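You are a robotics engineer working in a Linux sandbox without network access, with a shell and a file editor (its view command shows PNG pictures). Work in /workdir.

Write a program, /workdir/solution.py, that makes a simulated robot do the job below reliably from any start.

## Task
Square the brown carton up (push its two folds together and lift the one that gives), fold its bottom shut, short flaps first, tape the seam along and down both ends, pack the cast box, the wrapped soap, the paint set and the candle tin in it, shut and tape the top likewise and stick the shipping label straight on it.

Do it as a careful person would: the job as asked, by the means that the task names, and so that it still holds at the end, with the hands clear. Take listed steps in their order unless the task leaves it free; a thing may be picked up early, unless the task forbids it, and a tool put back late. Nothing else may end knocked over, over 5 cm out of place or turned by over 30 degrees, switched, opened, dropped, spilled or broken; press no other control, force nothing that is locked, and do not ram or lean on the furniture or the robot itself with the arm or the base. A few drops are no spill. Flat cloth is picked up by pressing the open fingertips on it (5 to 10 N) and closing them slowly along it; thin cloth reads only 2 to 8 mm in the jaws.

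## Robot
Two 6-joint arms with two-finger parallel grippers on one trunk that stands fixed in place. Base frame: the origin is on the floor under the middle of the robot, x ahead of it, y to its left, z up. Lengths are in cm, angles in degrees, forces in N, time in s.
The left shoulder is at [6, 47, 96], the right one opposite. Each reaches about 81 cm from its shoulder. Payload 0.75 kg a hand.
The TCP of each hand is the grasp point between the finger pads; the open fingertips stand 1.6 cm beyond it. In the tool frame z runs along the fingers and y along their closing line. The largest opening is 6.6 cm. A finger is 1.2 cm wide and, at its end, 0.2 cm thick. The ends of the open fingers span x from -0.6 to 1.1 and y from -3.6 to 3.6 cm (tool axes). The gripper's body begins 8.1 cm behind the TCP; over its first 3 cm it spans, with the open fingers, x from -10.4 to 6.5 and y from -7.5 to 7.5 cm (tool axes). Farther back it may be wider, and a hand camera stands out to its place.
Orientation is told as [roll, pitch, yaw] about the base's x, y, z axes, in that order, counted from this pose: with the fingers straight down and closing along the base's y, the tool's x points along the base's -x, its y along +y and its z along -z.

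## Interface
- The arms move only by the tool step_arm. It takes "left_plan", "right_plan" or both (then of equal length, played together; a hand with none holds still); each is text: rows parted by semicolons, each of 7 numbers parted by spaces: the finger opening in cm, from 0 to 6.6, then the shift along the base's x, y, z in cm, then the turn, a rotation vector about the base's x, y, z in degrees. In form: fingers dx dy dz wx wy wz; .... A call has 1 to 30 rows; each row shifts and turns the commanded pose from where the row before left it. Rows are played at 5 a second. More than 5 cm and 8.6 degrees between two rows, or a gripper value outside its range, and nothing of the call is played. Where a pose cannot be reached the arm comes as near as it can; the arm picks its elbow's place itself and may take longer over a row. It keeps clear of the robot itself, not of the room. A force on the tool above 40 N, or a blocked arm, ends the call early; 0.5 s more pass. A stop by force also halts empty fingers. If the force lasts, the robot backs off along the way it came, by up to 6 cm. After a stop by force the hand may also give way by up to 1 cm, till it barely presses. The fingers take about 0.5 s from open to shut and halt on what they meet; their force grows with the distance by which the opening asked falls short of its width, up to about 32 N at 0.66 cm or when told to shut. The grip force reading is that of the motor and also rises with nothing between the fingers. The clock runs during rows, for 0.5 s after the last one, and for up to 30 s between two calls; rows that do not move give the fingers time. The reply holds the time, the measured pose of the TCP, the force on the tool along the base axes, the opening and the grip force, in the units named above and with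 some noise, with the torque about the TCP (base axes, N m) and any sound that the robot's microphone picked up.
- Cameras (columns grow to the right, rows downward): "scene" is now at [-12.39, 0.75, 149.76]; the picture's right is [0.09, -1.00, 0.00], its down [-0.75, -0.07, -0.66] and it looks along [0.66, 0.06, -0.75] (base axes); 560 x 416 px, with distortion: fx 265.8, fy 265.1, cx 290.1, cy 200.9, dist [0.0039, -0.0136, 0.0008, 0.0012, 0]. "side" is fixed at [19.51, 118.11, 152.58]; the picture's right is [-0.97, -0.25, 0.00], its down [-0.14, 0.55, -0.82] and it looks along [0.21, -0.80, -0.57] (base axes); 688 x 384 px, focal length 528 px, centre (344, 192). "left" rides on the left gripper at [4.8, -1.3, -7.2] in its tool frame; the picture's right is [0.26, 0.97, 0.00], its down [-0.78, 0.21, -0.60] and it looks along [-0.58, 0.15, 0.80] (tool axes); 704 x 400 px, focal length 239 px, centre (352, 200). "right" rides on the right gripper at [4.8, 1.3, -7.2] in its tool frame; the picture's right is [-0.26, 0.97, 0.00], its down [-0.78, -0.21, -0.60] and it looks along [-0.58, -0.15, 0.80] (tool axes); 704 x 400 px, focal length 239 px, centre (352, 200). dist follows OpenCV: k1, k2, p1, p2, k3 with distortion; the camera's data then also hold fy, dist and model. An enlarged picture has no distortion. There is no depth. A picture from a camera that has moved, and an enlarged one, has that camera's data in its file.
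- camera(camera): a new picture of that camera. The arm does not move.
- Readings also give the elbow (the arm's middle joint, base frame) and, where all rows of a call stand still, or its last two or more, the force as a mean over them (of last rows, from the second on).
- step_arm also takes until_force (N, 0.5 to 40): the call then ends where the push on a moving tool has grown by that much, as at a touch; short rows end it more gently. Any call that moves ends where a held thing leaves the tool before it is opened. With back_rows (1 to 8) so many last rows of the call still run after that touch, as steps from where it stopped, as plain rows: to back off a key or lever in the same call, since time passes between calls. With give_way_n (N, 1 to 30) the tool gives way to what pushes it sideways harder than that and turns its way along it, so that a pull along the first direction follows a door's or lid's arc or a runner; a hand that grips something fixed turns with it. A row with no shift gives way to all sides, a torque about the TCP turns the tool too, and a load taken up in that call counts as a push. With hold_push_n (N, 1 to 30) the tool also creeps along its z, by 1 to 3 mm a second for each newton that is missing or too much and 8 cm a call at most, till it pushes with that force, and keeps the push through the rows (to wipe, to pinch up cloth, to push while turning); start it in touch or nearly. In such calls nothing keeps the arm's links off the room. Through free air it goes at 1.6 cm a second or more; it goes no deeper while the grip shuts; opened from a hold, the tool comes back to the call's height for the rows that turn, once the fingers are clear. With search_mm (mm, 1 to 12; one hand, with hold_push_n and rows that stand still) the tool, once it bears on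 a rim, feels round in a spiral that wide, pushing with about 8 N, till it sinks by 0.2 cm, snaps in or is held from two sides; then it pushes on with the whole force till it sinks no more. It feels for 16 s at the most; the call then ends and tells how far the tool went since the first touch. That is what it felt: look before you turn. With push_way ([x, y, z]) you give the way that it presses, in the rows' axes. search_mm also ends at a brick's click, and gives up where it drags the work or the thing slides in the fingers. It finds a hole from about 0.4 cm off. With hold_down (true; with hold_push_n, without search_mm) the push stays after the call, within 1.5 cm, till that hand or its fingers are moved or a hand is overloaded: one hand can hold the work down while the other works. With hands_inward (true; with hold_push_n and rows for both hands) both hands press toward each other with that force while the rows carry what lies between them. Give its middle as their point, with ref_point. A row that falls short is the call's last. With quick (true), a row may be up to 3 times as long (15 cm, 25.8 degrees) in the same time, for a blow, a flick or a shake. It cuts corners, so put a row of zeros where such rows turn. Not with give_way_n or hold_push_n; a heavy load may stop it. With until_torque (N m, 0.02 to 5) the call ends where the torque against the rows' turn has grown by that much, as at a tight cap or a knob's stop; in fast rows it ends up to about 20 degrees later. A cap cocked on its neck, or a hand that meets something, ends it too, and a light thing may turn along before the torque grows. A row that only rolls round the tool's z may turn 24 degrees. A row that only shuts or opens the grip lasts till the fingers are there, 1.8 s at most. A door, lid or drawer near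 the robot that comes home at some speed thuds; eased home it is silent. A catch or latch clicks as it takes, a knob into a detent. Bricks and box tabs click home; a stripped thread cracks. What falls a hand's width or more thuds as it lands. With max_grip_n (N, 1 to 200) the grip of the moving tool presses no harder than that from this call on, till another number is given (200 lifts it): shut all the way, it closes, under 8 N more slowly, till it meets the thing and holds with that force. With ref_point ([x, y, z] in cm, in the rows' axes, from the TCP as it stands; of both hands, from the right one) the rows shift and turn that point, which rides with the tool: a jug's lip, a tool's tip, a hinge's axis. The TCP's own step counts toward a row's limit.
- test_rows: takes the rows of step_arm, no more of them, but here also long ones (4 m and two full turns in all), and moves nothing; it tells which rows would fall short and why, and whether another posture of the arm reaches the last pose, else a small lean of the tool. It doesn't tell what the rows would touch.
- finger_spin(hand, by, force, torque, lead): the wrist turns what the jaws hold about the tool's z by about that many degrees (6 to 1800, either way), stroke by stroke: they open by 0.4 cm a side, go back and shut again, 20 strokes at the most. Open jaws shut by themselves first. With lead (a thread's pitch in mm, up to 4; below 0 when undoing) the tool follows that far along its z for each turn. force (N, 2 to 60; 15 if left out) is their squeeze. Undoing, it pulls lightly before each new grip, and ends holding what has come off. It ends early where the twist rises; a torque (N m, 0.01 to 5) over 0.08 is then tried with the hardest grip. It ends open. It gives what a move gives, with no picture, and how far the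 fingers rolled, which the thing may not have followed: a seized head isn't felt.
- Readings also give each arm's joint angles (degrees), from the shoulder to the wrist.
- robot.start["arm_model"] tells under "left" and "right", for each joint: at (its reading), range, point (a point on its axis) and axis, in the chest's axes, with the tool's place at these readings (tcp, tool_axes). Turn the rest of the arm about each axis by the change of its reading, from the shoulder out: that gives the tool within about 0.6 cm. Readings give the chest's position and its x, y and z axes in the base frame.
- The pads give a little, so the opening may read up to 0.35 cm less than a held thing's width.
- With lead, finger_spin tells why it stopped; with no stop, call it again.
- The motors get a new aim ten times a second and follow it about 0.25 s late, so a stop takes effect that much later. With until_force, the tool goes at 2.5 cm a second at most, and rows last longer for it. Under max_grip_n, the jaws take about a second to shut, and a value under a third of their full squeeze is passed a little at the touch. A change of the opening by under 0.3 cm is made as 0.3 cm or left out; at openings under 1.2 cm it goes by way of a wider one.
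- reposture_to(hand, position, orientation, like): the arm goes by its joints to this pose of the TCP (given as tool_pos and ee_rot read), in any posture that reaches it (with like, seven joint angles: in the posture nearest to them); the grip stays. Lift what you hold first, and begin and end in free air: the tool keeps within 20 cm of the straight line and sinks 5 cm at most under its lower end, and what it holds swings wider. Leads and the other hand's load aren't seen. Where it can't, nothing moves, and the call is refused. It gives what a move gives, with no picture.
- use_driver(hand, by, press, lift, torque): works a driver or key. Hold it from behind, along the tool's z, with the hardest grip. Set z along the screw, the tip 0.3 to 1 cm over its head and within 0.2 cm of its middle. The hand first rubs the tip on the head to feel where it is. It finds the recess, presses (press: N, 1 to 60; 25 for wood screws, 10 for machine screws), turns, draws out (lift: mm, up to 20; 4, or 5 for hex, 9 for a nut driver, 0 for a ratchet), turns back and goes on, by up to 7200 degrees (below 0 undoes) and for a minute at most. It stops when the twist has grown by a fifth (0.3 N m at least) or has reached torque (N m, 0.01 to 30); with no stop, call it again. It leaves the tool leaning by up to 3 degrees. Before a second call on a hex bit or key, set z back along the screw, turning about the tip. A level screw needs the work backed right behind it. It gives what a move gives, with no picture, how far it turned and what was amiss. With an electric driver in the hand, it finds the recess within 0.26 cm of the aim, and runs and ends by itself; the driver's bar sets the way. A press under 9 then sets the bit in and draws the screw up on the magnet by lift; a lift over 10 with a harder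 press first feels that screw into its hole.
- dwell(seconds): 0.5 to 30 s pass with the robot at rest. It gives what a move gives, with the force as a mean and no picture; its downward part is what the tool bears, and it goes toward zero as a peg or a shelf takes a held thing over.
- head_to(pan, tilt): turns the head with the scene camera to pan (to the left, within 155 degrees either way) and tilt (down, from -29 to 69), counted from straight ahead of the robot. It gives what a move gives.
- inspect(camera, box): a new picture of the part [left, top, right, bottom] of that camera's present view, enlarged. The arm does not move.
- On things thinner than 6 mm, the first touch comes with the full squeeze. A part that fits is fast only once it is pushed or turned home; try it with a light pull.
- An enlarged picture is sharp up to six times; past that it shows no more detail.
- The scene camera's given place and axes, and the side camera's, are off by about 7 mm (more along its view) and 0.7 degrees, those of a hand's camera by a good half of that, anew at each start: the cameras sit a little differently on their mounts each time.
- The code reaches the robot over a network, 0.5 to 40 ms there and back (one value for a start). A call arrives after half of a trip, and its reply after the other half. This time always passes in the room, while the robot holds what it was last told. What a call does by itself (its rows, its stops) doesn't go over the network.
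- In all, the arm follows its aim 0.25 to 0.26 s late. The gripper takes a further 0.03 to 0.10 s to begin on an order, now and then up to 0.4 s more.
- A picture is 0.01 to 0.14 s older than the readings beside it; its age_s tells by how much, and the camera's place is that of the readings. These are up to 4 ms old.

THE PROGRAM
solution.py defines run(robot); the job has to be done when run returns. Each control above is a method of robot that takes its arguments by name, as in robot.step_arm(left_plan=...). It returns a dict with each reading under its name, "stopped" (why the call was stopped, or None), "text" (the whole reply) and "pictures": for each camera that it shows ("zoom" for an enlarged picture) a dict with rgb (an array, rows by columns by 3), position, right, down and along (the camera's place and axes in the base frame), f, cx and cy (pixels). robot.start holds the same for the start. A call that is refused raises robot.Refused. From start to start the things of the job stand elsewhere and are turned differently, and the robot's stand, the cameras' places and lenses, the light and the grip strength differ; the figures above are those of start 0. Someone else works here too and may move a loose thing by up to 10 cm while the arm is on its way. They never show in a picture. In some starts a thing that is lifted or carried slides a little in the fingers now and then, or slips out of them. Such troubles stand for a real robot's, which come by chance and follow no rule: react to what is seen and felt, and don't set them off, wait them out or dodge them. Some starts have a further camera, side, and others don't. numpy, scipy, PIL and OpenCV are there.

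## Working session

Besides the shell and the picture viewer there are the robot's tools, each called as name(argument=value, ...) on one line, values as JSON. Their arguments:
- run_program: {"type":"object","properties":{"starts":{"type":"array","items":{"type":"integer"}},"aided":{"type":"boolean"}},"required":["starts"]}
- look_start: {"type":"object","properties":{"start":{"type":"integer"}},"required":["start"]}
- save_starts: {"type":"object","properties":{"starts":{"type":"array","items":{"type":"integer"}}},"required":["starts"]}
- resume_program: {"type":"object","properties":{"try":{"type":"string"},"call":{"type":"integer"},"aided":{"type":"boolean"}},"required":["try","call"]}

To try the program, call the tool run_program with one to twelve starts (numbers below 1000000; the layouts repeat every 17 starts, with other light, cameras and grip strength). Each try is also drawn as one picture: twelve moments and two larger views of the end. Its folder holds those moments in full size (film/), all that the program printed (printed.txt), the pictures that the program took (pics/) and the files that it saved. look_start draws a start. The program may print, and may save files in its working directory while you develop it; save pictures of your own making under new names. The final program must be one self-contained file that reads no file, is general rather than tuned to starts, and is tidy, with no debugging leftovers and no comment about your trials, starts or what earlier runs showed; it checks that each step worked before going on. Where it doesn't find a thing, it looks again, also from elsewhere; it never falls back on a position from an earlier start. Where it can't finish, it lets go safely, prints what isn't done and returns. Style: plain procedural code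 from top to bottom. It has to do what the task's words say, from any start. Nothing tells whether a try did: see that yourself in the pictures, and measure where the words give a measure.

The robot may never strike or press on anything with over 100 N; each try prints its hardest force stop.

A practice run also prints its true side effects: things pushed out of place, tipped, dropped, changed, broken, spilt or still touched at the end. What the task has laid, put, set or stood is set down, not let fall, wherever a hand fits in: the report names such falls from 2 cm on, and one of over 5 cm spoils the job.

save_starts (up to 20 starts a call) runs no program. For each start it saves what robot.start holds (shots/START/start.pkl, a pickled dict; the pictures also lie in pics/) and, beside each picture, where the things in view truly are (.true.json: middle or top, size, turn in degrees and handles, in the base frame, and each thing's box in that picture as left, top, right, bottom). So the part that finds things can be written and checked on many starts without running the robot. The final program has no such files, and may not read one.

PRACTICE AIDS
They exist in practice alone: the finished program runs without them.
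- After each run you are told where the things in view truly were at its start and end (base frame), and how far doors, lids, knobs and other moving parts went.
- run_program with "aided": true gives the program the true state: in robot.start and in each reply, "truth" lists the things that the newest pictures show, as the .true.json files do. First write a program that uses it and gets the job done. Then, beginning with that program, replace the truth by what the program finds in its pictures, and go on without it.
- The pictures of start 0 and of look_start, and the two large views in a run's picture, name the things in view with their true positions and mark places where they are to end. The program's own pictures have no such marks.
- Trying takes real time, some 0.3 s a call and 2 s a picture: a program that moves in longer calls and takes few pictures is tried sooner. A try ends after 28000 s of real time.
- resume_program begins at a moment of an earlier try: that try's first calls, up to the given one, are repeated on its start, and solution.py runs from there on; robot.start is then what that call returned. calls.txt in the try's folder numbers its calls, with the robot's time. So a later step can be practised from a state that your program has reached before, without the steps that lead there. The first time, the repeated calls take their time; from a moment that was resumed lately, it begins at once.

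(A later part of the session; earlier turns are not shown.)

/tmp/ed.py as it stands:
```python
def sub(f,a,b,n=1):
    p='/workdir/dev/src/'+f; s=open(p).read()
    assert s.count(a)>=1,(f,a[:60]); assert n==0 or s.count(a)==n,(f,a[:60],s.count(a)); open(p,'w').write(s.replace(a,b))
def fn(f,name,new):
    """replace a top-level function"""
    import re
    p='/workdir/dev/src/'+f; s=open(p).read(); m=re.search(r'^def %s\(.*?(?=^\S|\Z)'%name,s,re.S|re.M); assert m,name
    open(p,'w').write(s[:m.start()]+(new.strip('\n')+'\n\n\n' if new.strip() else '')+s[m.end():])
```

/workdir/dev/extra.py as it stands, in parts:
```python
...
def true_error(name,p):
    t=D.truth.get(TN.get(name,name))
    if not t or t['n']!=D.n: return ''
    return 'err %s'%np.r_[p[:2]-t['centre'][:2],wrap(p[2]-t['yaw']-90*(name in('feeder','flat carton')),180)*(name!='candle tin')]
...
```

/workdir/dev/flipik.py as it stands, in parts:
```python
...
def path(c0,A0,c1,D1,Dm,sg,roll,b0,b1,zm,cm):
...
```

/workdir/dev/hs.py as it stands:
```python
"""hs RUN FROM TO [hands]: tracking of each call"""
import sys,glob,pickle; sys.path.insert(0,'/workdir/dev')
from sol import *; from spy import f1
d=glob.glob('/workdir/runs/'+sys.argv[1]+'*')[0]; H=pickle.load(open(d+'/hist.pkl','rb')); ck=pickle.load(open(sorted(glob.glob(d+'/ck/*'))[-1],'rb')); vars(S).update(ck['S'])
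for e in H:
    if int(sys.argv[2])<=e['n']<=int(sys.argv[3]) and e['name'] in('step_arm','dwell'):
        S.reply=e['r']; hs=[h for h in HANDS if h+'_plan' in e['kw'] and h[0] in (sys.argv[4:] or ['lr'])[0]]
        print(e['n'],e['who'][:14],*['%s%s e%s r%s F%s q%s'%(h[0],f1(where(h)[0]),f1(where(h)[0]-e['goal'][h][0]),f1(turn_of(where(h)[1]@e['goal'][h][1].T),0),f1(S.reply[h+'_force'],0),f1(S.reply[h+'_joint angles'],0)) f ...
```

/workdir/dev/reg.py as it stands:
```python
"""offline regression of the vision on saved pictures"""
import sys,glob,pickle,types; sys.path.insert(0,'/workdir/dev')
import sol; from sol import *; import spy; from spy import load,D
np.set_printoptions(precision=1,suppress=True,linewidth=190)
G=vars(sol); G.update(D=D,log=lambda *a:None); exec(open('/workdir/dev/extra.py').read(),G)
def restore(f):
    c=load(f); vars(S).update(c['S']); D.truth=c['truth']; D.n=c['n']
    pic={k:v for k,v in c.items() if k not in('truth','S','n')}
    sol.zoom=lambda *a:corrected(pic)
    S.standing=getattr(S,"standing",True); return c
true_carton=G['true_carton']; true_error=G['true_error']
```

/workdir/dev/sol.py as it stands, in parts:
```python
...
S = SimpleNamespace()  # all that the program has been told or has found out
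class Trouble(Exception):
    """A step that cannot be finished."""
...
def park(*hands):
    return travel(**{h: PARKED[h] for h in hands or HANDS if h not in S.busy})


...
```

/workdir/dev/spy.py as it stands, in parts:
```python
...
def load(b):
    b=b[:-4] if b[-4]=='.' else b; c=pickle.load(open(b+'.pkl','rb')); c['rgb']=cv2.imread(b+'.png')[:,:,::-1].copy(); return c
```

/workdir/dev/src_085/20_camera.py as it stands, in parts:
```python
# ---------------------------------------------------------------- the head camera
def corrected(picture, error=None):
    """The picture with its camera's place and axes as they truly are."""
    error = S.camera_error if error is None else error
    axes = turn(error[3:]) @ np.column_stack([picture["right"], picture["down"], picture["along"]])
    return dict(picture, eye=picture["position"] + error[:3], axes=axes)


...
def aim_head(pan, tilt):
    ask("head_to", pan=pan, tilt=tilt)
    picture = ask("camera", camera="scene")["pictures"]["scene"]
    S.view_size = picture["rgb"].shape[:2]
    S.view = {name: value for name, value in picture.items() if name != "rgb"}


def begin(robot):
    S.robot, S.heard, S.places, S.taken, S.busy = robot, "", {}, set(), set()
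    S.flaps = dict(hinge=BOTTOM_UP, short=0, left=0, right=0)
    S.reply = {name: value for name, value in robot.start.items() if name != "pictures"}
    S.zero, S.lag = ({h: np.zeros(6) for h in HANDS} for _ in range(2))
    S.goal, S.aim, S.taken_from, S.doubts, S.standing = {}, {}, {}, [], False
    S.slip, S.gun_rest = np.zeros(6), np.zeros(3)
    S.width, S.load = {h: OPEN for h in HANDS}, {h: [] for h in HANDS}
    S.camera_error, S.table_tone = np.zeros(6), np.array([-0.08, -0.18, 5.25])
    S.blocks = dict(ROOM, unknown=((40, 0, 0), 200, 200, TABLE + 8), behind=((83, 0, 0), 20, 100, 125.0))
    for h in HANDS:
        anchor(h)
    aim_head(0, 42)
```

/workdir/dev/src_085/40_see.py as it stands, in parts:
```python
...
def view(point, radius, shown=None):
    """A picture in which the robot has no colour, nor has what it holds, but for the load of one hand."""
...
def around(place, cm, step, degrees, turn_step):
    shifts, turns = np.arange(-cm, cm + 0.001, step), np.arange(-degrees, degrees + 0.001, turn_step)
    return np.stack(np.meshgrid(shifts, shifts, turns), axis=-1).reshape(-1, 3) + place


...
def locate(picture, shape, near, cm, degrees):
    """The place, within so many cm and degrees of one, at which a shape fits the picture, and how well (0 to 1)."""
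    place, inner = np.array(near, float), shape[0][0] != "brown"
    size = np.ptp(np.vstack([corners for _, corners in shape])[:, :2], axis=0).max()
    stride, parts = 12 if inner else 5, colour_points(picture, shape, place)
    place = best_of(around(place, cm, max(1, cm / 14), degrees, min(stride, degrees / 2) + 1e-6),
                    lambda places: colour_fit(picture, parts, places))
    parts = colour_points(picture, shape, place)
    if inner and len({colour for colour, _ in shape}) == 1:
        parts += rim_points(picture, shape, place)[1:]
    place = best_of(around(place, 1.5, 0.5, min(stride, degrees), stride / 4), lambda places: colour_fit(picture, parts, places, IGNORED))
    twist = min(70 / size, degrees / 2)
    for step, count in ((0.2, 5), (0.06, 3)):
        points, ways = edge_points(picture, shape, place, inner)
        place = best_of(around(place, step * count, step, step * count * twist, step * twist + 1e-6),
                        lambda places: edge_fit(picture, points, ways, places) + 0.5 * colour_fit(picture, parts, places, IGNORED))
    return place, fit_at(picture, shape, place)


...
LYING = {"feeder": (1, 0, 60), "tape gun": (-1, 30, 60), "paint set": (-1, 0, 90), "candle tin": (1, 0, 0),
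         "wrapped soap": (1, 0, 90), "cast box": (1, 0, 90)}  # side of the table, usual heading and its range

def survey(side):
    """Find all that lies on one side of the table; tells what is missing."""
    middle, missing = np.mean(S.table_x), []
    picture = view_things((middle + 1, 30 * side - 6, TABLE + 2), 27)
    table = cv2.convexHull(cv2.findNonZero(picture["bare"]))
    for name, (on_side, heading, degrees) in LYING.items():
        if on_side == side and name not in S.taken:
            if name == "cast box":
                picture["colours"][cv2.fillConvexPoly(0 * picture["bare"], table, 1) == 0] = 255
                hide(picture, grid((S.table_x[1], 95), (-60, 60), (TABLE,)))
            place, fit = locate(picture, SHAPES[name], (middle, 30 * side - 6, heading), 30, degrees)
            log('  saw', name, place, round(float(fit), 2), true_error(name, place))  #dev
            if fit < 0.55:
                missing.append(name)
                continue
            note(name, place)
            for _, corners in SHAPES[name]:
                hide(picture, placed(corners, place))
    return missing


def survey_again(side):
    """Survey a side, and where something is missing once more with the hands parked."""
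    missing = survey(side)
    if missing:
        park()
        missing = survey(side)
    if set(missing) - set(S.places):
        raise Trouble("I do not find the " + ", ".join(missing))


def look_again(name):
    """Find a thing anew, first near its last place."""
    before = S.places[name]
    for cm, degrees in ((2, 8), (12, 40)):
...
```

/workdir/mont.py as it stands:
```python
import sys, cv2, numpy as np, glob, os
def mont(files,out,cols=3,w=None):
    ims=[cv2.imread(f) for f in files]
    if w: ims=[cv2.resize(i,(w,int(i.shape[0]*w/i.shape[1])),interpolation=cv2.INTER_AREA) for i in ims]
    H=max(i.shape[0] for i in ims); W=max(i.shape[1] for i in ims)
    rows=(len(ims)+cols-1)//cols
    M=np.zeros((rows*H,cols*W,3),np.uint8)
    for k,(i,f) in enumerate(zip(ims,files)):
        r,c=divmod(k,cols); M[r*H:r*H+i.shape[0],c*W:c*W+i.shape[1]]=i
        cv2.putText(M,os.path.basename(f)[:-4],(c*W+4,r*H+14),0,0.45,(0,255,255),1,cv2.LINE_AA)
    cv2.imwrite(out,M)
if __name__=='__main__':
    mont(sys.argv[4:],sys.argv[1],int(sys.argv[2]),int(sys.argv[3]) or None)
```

View /workdir/v/a.png

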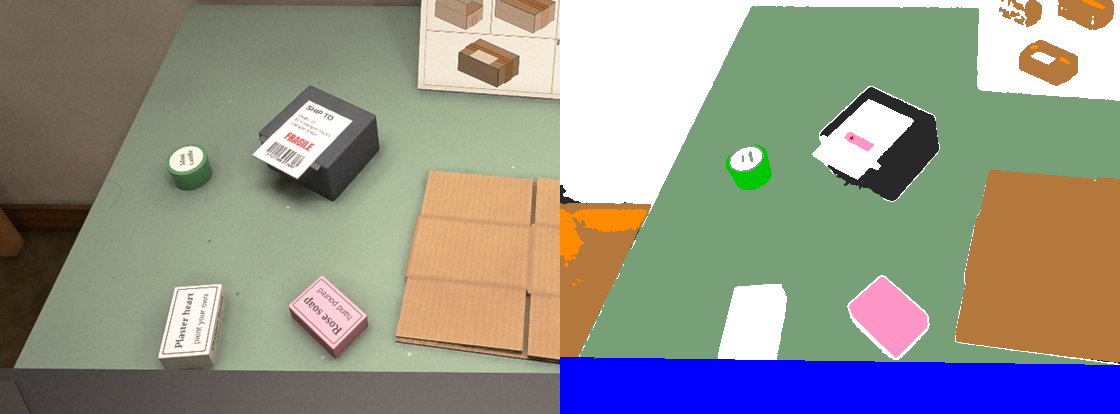

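```bash
cd /workdir/dev; cat > e1tmp.py <<'EOF'
from ed import *
f='40_see.py'
sub(f,'around(place, cm, max(1, cm / 14), degrees,','around(place, cm, max(1, min(cm / 14, size / 6)), degrees,')
sub(f,'''def survey(side):
    """Find all that lies on one side of the table; tells what is missing."""''','''def survey(side, last=()):
    """Find all that lies on one side of the table, each thing outside the earlier ones; tells what is missing."""''')
sub(f,'''    for name, (on_side, heading, degrees) in LYING.items():
''','''    for name, (on_side, heading, degrees) in sorted(LYING.items(), key=lambda item: item[0] in last):
''')
fn(f,'survey_again','''def survey_again(side):
    """Survey a side; where something is missing, again with the hands parked and then with the head turned that way."""
    missing = survey(side)
    if missing:
        park()
        missing = survey(side, missing)
    if missing:
        aim_head(25 * side, 48)
        missing = survey(side, missing)
        aim_head(*HEAD)
    if set(missing) - set(S.places):
        raise Trouble("I do not find the " + ", ".join(missing))
''')
sub('20_camera.py','    aim_head(0, 42)','    aim_head(*HEAD)')
sub('20_camera.py','def corrected(','HEAD = 0, 42  # pan and tilt\n\n\ndef corrected(')
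EOF
python3 e1tmp.py; rm e1tmp.py; cd ..; grep -n "aim_head" dev/src/*; ./build; python3 dev/lint.py; cat > /tmp/t2.py <<'EOF'
import sys; sys.path.insert(0,'/workdir/dev')
from reg import *
import time
bad=0;n=0
for f in sorted(glob.glob('runs/0[78]*/my/029*named-view.png')):
    c=restore(f); S.taken=set(); S.places={}
    out=[]; G['log']=lambda *a:out.append(a); t0=time.time()
    m=survey(1); n+=1
    errs=[true_error(k,v) for k,v in S.places.items()]
    print(f[5:17],m,[float(o[3]) for o in out],'%.1f'%(time.time()-t0),*[e[4:] for e in errs])
EOF
python3 /tmp/t2.py | tail -40
```

```text
dev/src/20_camera.py:35:def aim_head(pan, tilt):
dev/src/20_camera.py:54:    aim_head(*HEAD)
dev/src/40_see.py:288:        aim_head(25 * side, 48)
dev/src/40_see.py:290:        aim_head(*HEAD)
undefined set() unused set()
085_start221 [] [] 8.4  [-0.5 -0.2 -0. ] [-0.4 -0.1  0.1] [-0.6 -0.1  0.3]
085_start222 [] [] 7.7  [-0.1  0.5  0. ] [-0.   0.6  0.4] [-0.   0.6  1.2]
085_start223 [] [] 7.3  [-0.   0.7  0. ] [-0.3  0.3  0.7] [-0.2  0.4  0. ]
085_start224 [] [] 6.8  [-0.6  0.3 -0. ] [-0.6  0.2 -0.2] [-0.6  0.3  0. ]
085_start226 [] [] 6.4  [0.4 0.2 0. ] [0.4 0.2 0. ] [0.3 0.1 0.2]
085_start228 [] [] 8.0  [-0.2  0.2  0. ] [-0.2  0.3  1.3] [-0.2  0.1  0.2]
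085_start229 [] [] 7.6  [-0.7  0.5 -0. ] [-0.8  0.2 -0.3] [-0.8  0.3  0.7]
085_start231 [] [] 7.1  [ 0.1 -0.3 -0. ] [-0.2 -0.5 -0.5] [-0.1 -0.4 -1.2]
085_start232 [] [] 6.4  [ 0.4 -0.1 -0. ] [ 0.4 -0.2 -0.2] [ 0.5 -0.1 -0.5]
085_start233 [] [] 6.0 [ 0.8  0.  -0.4] [ 0.6 -0.1 -0. ] [ 0.5 -0.1 -1. ] [0.6 0.1 0. ]
085_start236 [] [] 6.3  [ 0.3 -0.  -0. ] [ 0.3 -0.1  0.8] [ 0.2 -0.1  0.3]
085_start237 [] [] 7.2  [-0.6  0.2  0. ] [-0.7  0.3  0.5] [-0.8  0.2  1.3]
086_start214 [] [] 6.8  [ 0.1 -0.3 -0. ] [-0.3 -0.4 -0.5] [-0.2 -0.3 -1.3]
086_start222 [] [] 7.4  [-0.1  0.5  0. ] [-0.   0.6  0.3] [-0.   0.5  0.7]
086_start224 [] [] 6.7  [-0.5  0.1 -0. ] [-0.6  0.2 -0.2] [-0.6  0.2  0.2]
086_start231 [] [] 5.9  [ 0.1 -0.3 -0. ] [-0.3 -0.4 -0.1] [-0.2 -0.4 -0.7]
086_start233 [] [] 7.0 [ 0.7  0.1 -1.3] [ 0.6 -0.1 -0. ] [ 0.6  0.  -1.1] [0.5 0.1 0. ]
087_start220 [] [] 6.7  [-0.7  0.1  0. ] [-0.8  0.2  0.5] [-0.8  0.2  0.5]
087_start222 [] [] 7.6  [-0.1  0.5  0. ] [-0.   0.6  0.3] [-0.   0.5  0.8]
087_start224 [] [] 6.7  [-0.5  0.1 -0. ] [-0.6  0.2 -0.2] [-0.6  0.2 -0.5]
087_start231 [] [] 7.1  [ 0.1 -0.3 -0. ] [-0.3 -0.4  0. ] [-0.2 -0.4 -1.2]
087_start233 [] [] 6.4 [ 0.7  0.1 -0.6] [ 0.7 -0.1 -0. ] [ 0.6  0.  -0.9] [ 0.5  0.1 -0.7]
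087_start237 [] [] 6.5  [-0.7  0.1  0. ] [-0.7  0.3  0.5] [-0.8  0.2  0.8]
```

```bash
cd /workdir; for s in 221 222 223 224 226 231 233 236 237; do echo $s; ./lgs 085_start$s 8 8 | cut -c1-220 | tail -14; done 2>/dev/null | head -90
```

```text
221
409 == 8 sticking the label on t=951 wall=2315
412 again feeder [ 64.78 42.99 -11.62] err [-0.52 -0.11 0.38] 0.94
414 again feeder [ 64.78 42.99 -11.78] err [-0.52 -0.11 0.22] 0.92
417 label l e(0.3,0.0,0.4) F(-16,2,14) w0.0 | (38.9,-12.6,79.0) 155 88
423 label [-1.54 0.88 -0.85] 0.72 [42.4, -1.8, 92.3] -115.0 [ 42.13 -5.67 155. ]
427 carton [ 41.46 -5.4 155.52] [-0.67 0.27 0.52] 0.86 fbf=88 ftf=90 ktf=90 ltf=99 rtf=91 | (38.9,-12.6,79.0) 155 88
432 pressed r e(-0.1,0.1,0.5) F(-2,-2,10) w2.1 kbf=88 ftf=90 ktf=90 ltf=99 rtf=90 lw=87 rw=87 | (38.9,-12.4,79.2) 155 90
441 carton [ 41.12 -5.32 155.77] [-0.69 0.19 -0.23] 0.88 95 90 90 | (38.7,-12.5,79.0) 156 88
443 label [ 1.4 -0.44 0.49] 0.94 [44.0, -2.8, 84.3] -113.0 [ 41.81 -5.51 156. ]
443 == END t=1034 wall=2496 | (38.7,-12.5,79.0) 156 88
222
223
548 == 8 sticking the label on t=1253 wall=3095
550 again feeder [54.16 21.76 -2.72] err [0.16 0.56 1.28] 0.86
552 again feeder [54.36 21.58 0.36] err [0.36 0.38 4.36] 0.89
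555 label l e(0.3,-0.0,0.4) F(-12,6,15) w0.1 ftf=90 ktf=90 ltf=98 | (33.0,-10.4,79.0) 168 90
559 label [-0.32 1.48 -4.06] 0.72 [34.8, 1.4, 92.2] -113.0 [ 34.59 -2.92 168. ]
563 carton [ 34.56 -2.36 170.35] [-0.03 0.56 2.35] 0.74 ftf=90 ktf=90 ltf=98 rtf=90 | (33.0,-10.4,79.0) 168 90
568 pressed r e(0.1,-0.0,0.7) F(-0,-2,11) w2.0 ftf=90 ktf=90 ltf=98 rtf=90 | (33.0,-10.4,79.0) 168 90
577 carton [ 34.34 -3.16 165.73] [-0.24 0.35 0.73] 0.94 95 90 90 | (32.6,-10.9,79.0) 165 90
578 check feeder 
579 again feeder [54.6 21.78 -3.64] 0.52
580 again feeder [67.74 20.22 -6.66] 0.65
581 label [ -0.74 -0.06 -11.26] 0.94 [34.8, -0.5, 84.0] -116.0 [ 34.58 -3.51 165. ]
581 == END t=1320 wall=3250 | (32.6,-10.9,79.0) 165 90
224
226
475 == 8 sticking the label on t=1080 wall=2580
477 again feeder [50.51 23.26 0.18] err [0.41 0.26 0.18] 0.92
479 again feeder [50.51 23.2 0.02] err [0.41 0.2 0.02] 0.95
482 label l e(0.1,0.0,0.3) F(-13,7,13) w0.1 ftf=90 ktf=90 ltf=98 lw=87 | (32.8,-10.7,79.0) 168 90
486 label [-0.58 0.5 0. ] 0.93 [34.2, 0.5, 92.5] -102.0 [ 34.39 -3.22 168. ]
490 carton [ 34.64 -2.86 169.18] [0.25 0.36 1.18] 0.77 ftf=90 ktf=90 ltf=98 rtf=90 lw=87 rw=87 | (32.8,-10.7,79.0) 168 90
495 pressed r e(-0.1,-0.1,0.3) F(1,-1,8) w2.0 ftf=90 ktf=90 ltf=98 rtf=90 lw=87 rw=87 | (32.8,-10.7,79.0) 168 90
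504 carton [ 34.38 -2.98 167.86] [-0.01 0.24 -0.14] 0.92 95 90 90 | (32.8,-10.7,79.0) 168 90
505 check feeder 
506 again feeder [50.91 23.2 1.02] 0.55
507 again feeder [50.65 23.2 0.73] 0.55
509 saw feeder [46.05 54.9 56.92] 0.61 
510 label [ 0.14 -0.24 -0.74] 0.94 [34.8, -0.2, 84.0] -103.0 [ 34.39 -3.22 168. ]
510 == END t=1147 wall=2722 | (32.8,-10.7,79.0) 168 90
231
233
236
465 again feeder [50.31 12.93 0.26] err [ 0.21 -0.07 0.26] 0.81
467 again feeder [50.31 12.93 0.54] err [ 0.21 -0.07 0.54] 0.84
470 label l e(0.1,-0.0,0.1) F(-10,10,15) w0.2 ftf=91 ktf=91 ltf=99 | (33.5,-16.0,79.0) 176 90
474 label [-0.5 0.38 0.13] 0.76 [33.9, -4.8, 92.5] -94.0 [ 34.03 -8.37 176. ]
478 carton [ 34.28 -8.28 176.49] [0.25 0.09 0.49] 0.71 ftf=91 ktf=91 ltf=99 rtf=96 | (33.5,-16.0,79.0) 176 90
483 pressed r e(-0.4,-0.2,0.4) F(1,-1,10) w2.0 ftf=91 ktf=91 ltf=99 rtf=96 | (33.5,-16.0,79.0) 176 90
493 carton [ 34.34 -8.18 175.81] [ 0.21 -0.01 -0.19] 0.94 95 90 90 | (33.6,-15.8,79.0) 176 90
494 check feeder 
495 again feeder [50.31 12.89 1.06] 0.53
496 again feeder [51.23 13.03 -0.14] 0.52
498 saw feeder [ 45.87 45.29 -10.11] 0.48 
500 saw feeder [ 45.87 45.31 -10.11] 0.48 
501 label [-0.06 -0.06 -0.74] 0.95 [34.3, -5.0, 84.0] -95.0 [ 34.13 -8.17 176. ]
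501 == END t=1154 wall=2574 | (33.6,-15.8,79.0) 176 90
237
725 again feeder [ 52.95 25.28 -17.18] err [-0.75 0.18 -0.18] 0.93
727 again feeder [ 52.93 25.34 -17.14] err [-0.77 0.24 -0.14] 0.93
730 label l e(0.3,-0.0,-0.0) F(-13,6,12) w0.2 ftf=90 ktf=90 ltf=100 | (33.0,-10.5,79.0) 169 90
734 label [-1.1 0.16 0. ] 0.92 [34.0, 0.4, 92.7] -102.0 [ 34.46 -2.99 169. ]
738 carton [ 33.46 -2.76 167.42] [-1. 0.23 -1.58] 0.74 ftf=90 ktf=90 ltf=100 rtf=90 | (33.0,-10.5,79.0) 169 90
743 pressed r e(-0.2,-0.2,0.2) F(2,-1,13) w2.0 ftf=90 ktf=90 ltf=100 rtf=90 | (33.0,-10.4,79.0) 169 90
752 carton [ 33.5 -2.5 168.74] [-0.96 0.39 -0.26] 0.90 95 90 90 | (33.0,-10.4,79.0) 169 90
753 check feeder 
754 again feeder [ 53.83 25. -17.54] 0.51
755 again feeder [ 61.43 20.14 -71.13] 0.52
757 saw feeder [ 61.23 19.91 -56.98] 0.54 
759 saw feeder [ 61.23 19.85 -56.98] 0.54 
760 label [ 0.16 0.06 -0.32] 0.96 [35.1, 0.5, 84.0] -101.0 [ 34.46 -2.89 169. ]
760 == END t=1688 wall=3891 | (33.0,-10.4,79.0) 169 90
```

```bash
cd /workdir; ls runs/085_start223/my | tail -12; python3 mont.py v/a.png 3 560 runs/085_start223/my/552*.png runs/085_start223/my/559*.png runs/085_start223/my/563*.png runs/085_start223/my/581*.png runs/085_start226/my/486*.png runs/085_start221/my/423*.png; python3 dev/hs.py 085_start223 553 572 l | cut -c1-220
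```

```text
563_z_named-view.pkl
563_z_named-view.png
577_z_named-view.pkl
577_z_named-view.png
578_z_named-view.pkl
578_z_named-view.png
579_z_named-view.pkl
579_z_named-view.png
580_z_named-view.pkl
580_z_named-view.png
581_z_named-view.pkl
581_z_named-view.png
553 arrive<take_la l(43.7,21.6,81.8) e(0.1,0.0,-0.0) r(-0,-0,-0) F(-3,4,3) q(56,33,0,128,-116,57,71) fbf=90 kbf=90 lbf=90 ftf=90 ktf=90 ltf=98 lw=88 | (33.0,-10.4,79.0) 168 90
554 take_label<sti l(47.6,21.6,81.5) e(-0.0,0.1,-0.1) r(-0,-0,0) F(-4,4,3) q(51,35,0,122,-120,54,68) fbf=90 kbf=90 lbf=90 ftf=90 ktf=90 ltf=98 lw=88 | (33.0,-10.4,79.0) 168 90
555 jaws<take_labe l(47.8,21.5,82.0) e(0.3,-0.0,0.4) r(-0,-1,0) F(-12,6,15) q(51,35,0,122,-120,55,68) fbf=90 kbf=90 lbf=90 ftf=90 ktf=90 ltf=98 lw=88 | (33.0,-10.4,79.0) 168 90
556 take_label<sti l(37.6,21.4,85.3) e(0.1,-0.1,-0.3) r(0,-0,-0) F(3,-4,-6) q(67,23,0,135,-105,60,66) fbf=90 kbf=90 lbf=90 ftf=90 ktf=90 ltf=98 lw=88 | (33.0,-10.4,79.0) 168 90
557 take_label<sti l(36.3,21.1,99.4) e(0.2,-0.4,-0.2) r(0,-0,-1) F(1,2,-4) q(70,-2,0,132,-86,59,33) fbf=90 kbf=90 lbf=90 ftf=90 ktf=90 ltf=98 lw=88 | (33.0,-10.4,79.0) 168 90
558 travel<stick_l l(31.1,1.5,94.7) e(0.0,0.2,-0.3) r(0,0,0) F(0,6,2) q(85,31,0,104,-97,71,43) fbf=90 kbf=90 lbf=90 ftf=90 ktf=90 ltf=98 lw=88 | (33.0,-10.4,79.0) 168 90
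560 travel<come_to fbf=90 kbf=90 lbf=90 ftf=90 ktf=90 ltf=98 lw=88 | (33.0,-10.4,79.0) 168 90
561 travel<come_to l(34.3,-0.6,94.7) e(0.1,0.1,-0.8) r(1,-0,1) F(-0,0,-4) q(78,30,0,85,-63,60,9) fbf=90 kbf=90 lbf=90 ftf=90 ktf=90 ltf=98 lw=88 | (33.0,-10.4,79.0) 168 90
562 travel<come_to fbf=90 kbf=90 lbf=90 ftf=90 ktf=90 ltf=98 lw=88 | (33.0,-10.4,79.0) 168 90
564 arrive<stick_l l(34.2,-0.5,93.4) e(-0.0,0.3,0.4) r(-0,0,0) F(0,-3,3) q(78,30,0,87,-64,58,12) fbf=90 lbf=90 ftf=90 ktf=90 ltf=98 rtf=90 lw=88 rw=88 | (33.0,-10.4,79.0) 168 90
565 arrive<stick_l l(34.1,-0.8,92.9) e(-0.1,0.0,-0.0) r(0,-0,-0) F(-0,4,2) q(78,30,0,87,-65,58,13) fbf=90 lbf=90 ftf=90 ktf=90 ltf=98 rtf=90 lw=88 rw=88 | (33.0,-10.4,79.0) 168 90
566 stick_label<dr l(30.9,-0.3,86.3) e(-0.2,0.1,0.1) r(0,-0,-0) F(1,-2,2) q(82,36,0,93,-70,56,26) fbf=90 kbf=90 ftf=90 ktf=90 ltf=98 rtf=90 lw=88 rw=88 | (33.0,-10.4,79.0) 168 90
567 stick_label<dr kbf=90 lbf=90 ftf=90 ktf=90 ltf=98 rtf=90 lw=88 rw=88 | (33.0,-10.4,79.0) 168 90
568 stick_label<dr kbf=90 lbf=90 ftf=90 ktf=90 ltf=98 rtf=90 lw=88 rw=88 | (33.0,-10.4,79.0) 168 90
569 jaws<stick_lab l(30.9,-0.2,86.0) e(-0.3,0.2,-0.2) r(0,-0,-0) F(1,3,1) q(82,36,0,93,-70,56,26) kbf=90 lbf=90 ftf=90 ktf=90 ltf=98 rtf=90 lw=88 rw=88 | (33.0,-10.4,79.0) 168 90
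570 stick_label<dr l(24.7,3.6,94.0) e(-0.2,-0.3,-0.2) r(0,-1,-1) F(1,-7,-3) q(89,20,0,102,-64,64,23) fbf=90 kbf=90 lbf=90 ftf=90 ktf=90 ltf=98 rtf=90 lw=88 | (33.1,-10.3,79.0) 168 90
571 travel<park l(27.1,55.9,105.0) e(0.1,-0.1,1.0) r(1,-0,1) F(5,2,2) q(-21,-24,0,113,-1,90,-21) fbf=90 kbf=90 lbf=90 ftf=90 ktf=90 ltf=98 rtf=90 lw=88 | (33.1,-10.3,79.0) 168 90
572 lift<stick_lab fbf=90 kbf=90 lbf=90 ftf=90 ktf=90 ltf=98 rtf=90 lw=88 | (33.0,-10.4,79.0) 168 90
```

View /workdir/v/a.png

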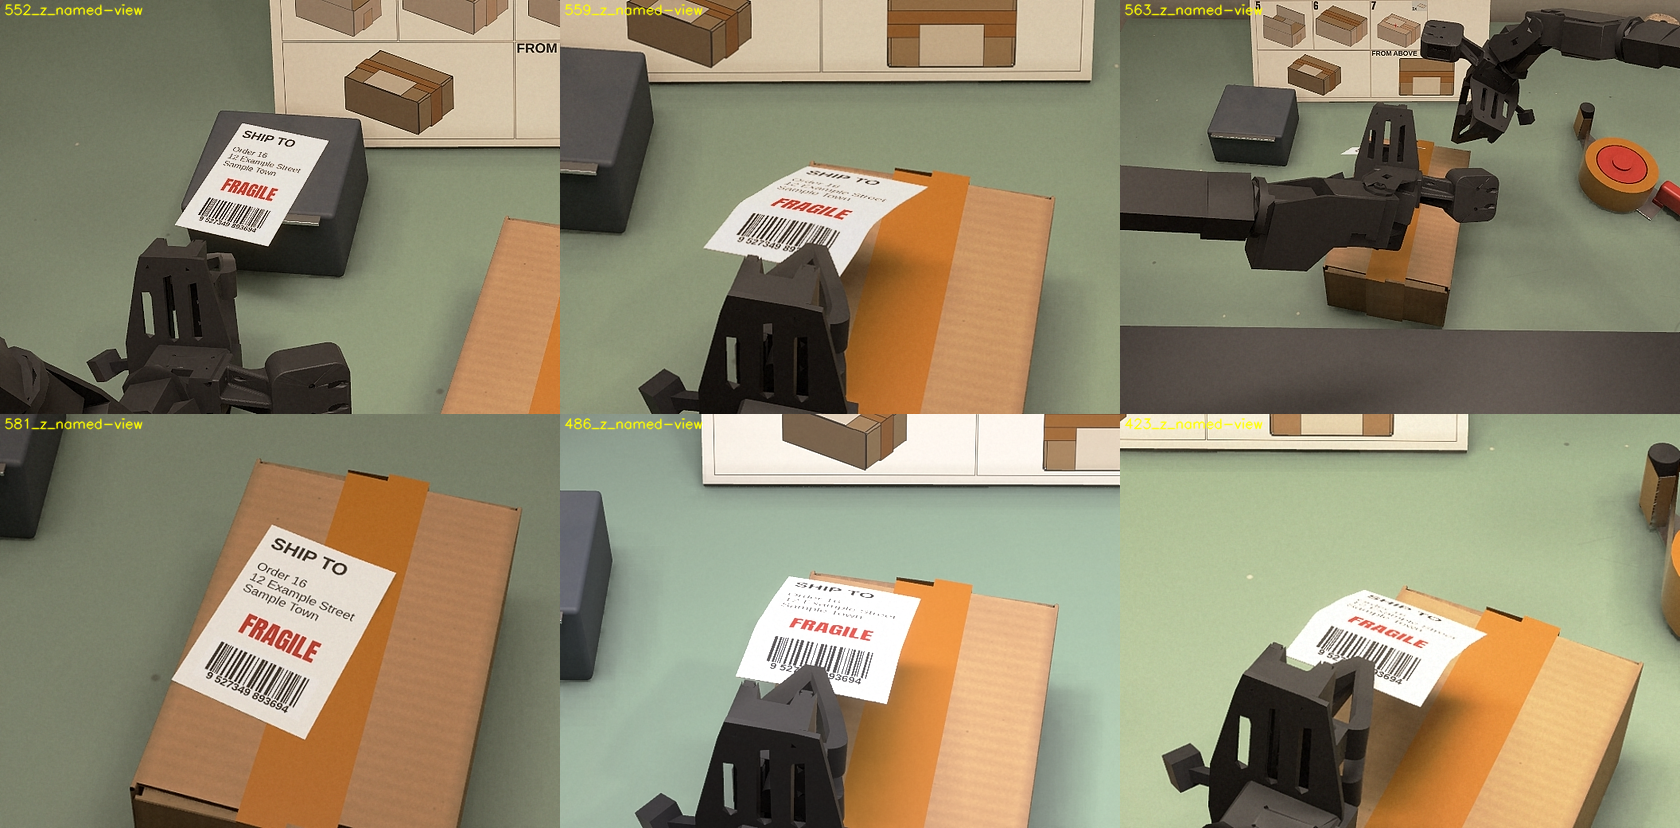

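```bash
cd /workdir; cat > /tmp/t3.py <<'EOF'
import sys; sys.path.insert(0,'/workdir/dev')
from reg import *
for r in (223,221,226,236,237):
    last=None
    for f in sorted(glob.glob('runs/085_start%d/my/*.pkl'%r)):
        c=pickle.load(open(f,'rb')); T=c['truth']; a=T.get('shipping label'); b=T.get('label feeder')
        k=(tuple(a['centre']),a['yaw']) if a else None,(tuple(b['centre']),b['yaw']) if b else None
        if k!=last: print(r,f.split('/')[-1][:30],k, a and a['n'])
        last=k
EOF
python3 /tmp/t3.py | head -70
```

```text
223 002_s_aim_head-begin.pkl (((51.3, 21.5, 81.5), -95.0), ((53.9, 21.3, 77.7), -95.0)) 2
223 071_z_named-view.pkl (((51.4, 21.4, 81.5), -94.0), ((54.0, 21.2, 77.7), -94.0)) 71
223 080_z_named-view.pkl (((51.9, 22.3, 81.5), -105.0), ((54.0, 21.2, 77.7), -94.0)) 80
223 559_z_named-view.pkl (((34.8, 1.4, 92.2), -113.0), ((53.7, 21.2, 77.7), -94.0)) 559
223 563_z_named-view.pkl (((37.0, -0.3, 91.3), -102.0), ((53.7, 21.2, 77.7), -94.0)) 563
223 577_z_named-view.pkl (((34.8, -0.5, 84.0), -116.0), ((53.7, 21.2, 77.7), -94.0)) 577
221 002_s_aim_head-begin.pkl (((62.8, 43.6, 81.5), -102.0), ((65.3, 43.1, 77.7), -102.0)) 2
221 423_z_named-view.pkl (((42.4, -1.8, 92.3), -115.0), ((65.3, 43.1, 77.7), -102.0)) 423
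221 427_z_named-view.pkl (((46.6, -4.0, 93.0), -113.0), ((65.3, 43.1, 77.7), -102.0)) 427
221 441_z_named-view.pkl (((44.0, -2.8, 84.3), -113.0), ((65.3, 43.1, 77.7), -102.0)) 441
226 002_s_aim_head-begin.pkl (((47.5, 23.0, 81.5), -90.0), ((50.1, 23.0, 77.7), -90.0)) 2
226 486_z_named-view.pkl (((34.2, 0.5, 92.5), -102.0), ((50.0, 23.0, 77.7), -90.0)) 486
226 490_z_named-view.pkl (((37.1, -1.1, 92.0), -102.0), ((50.0, 23.0, 77.7), -90.0)) 490
226 504_z_named-view.pkl (((34.8, -0.2, 84.0), -103.0), ((50.0, 23.0, 77.7), -90.0)) 504
236 002_s_aim_head-begin.pkl (((47.5, 13.0, 81.5), -90.0), None) 2
236 004_z_calibrate-drive.pkl (((47.5, 13.0, 81.5), -90.0), ((50.1, 13.0, 77.7), -90.0)) 4
236 474_z_named-view.pkl (((33.9, -4.8, 92.5), -94.0), ((50.0, 13.0, 77.7), -90.0)) 474
236 478_z_named-view.pkl (((36.8, -5.8, 92.0), -94.0), ((50.0, 13.0, 77.7), -90.0)) 478
236 493_z_named-view.pkl (((34.3, -5.0, 84.0), -95.0), ((50.0, 13.0, 77.7), -90.0)) 493
237 002_s_aim_head-begin.pkl (((51.2, 25.9, 81.5), -107.0), ((53.7, 25.1, 77.7), -107.0)) 2
237 734_z_named-view.pkl (((34.0, 0.4, 92.7), -102.0), ((53.7, 25.1, 77.7), -107.0)) 734
237 738_z_named-view.pkl (((37.6, 0.0, 92.0), -100.0), ((53.7, 25.1, 77.7), -107.0)) 738
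237 752_z_named-view.pkl (((35.1, 0.5, 84.0), -101.0), ((53.7, 25.1, 77.7), -107.0)) 752
```

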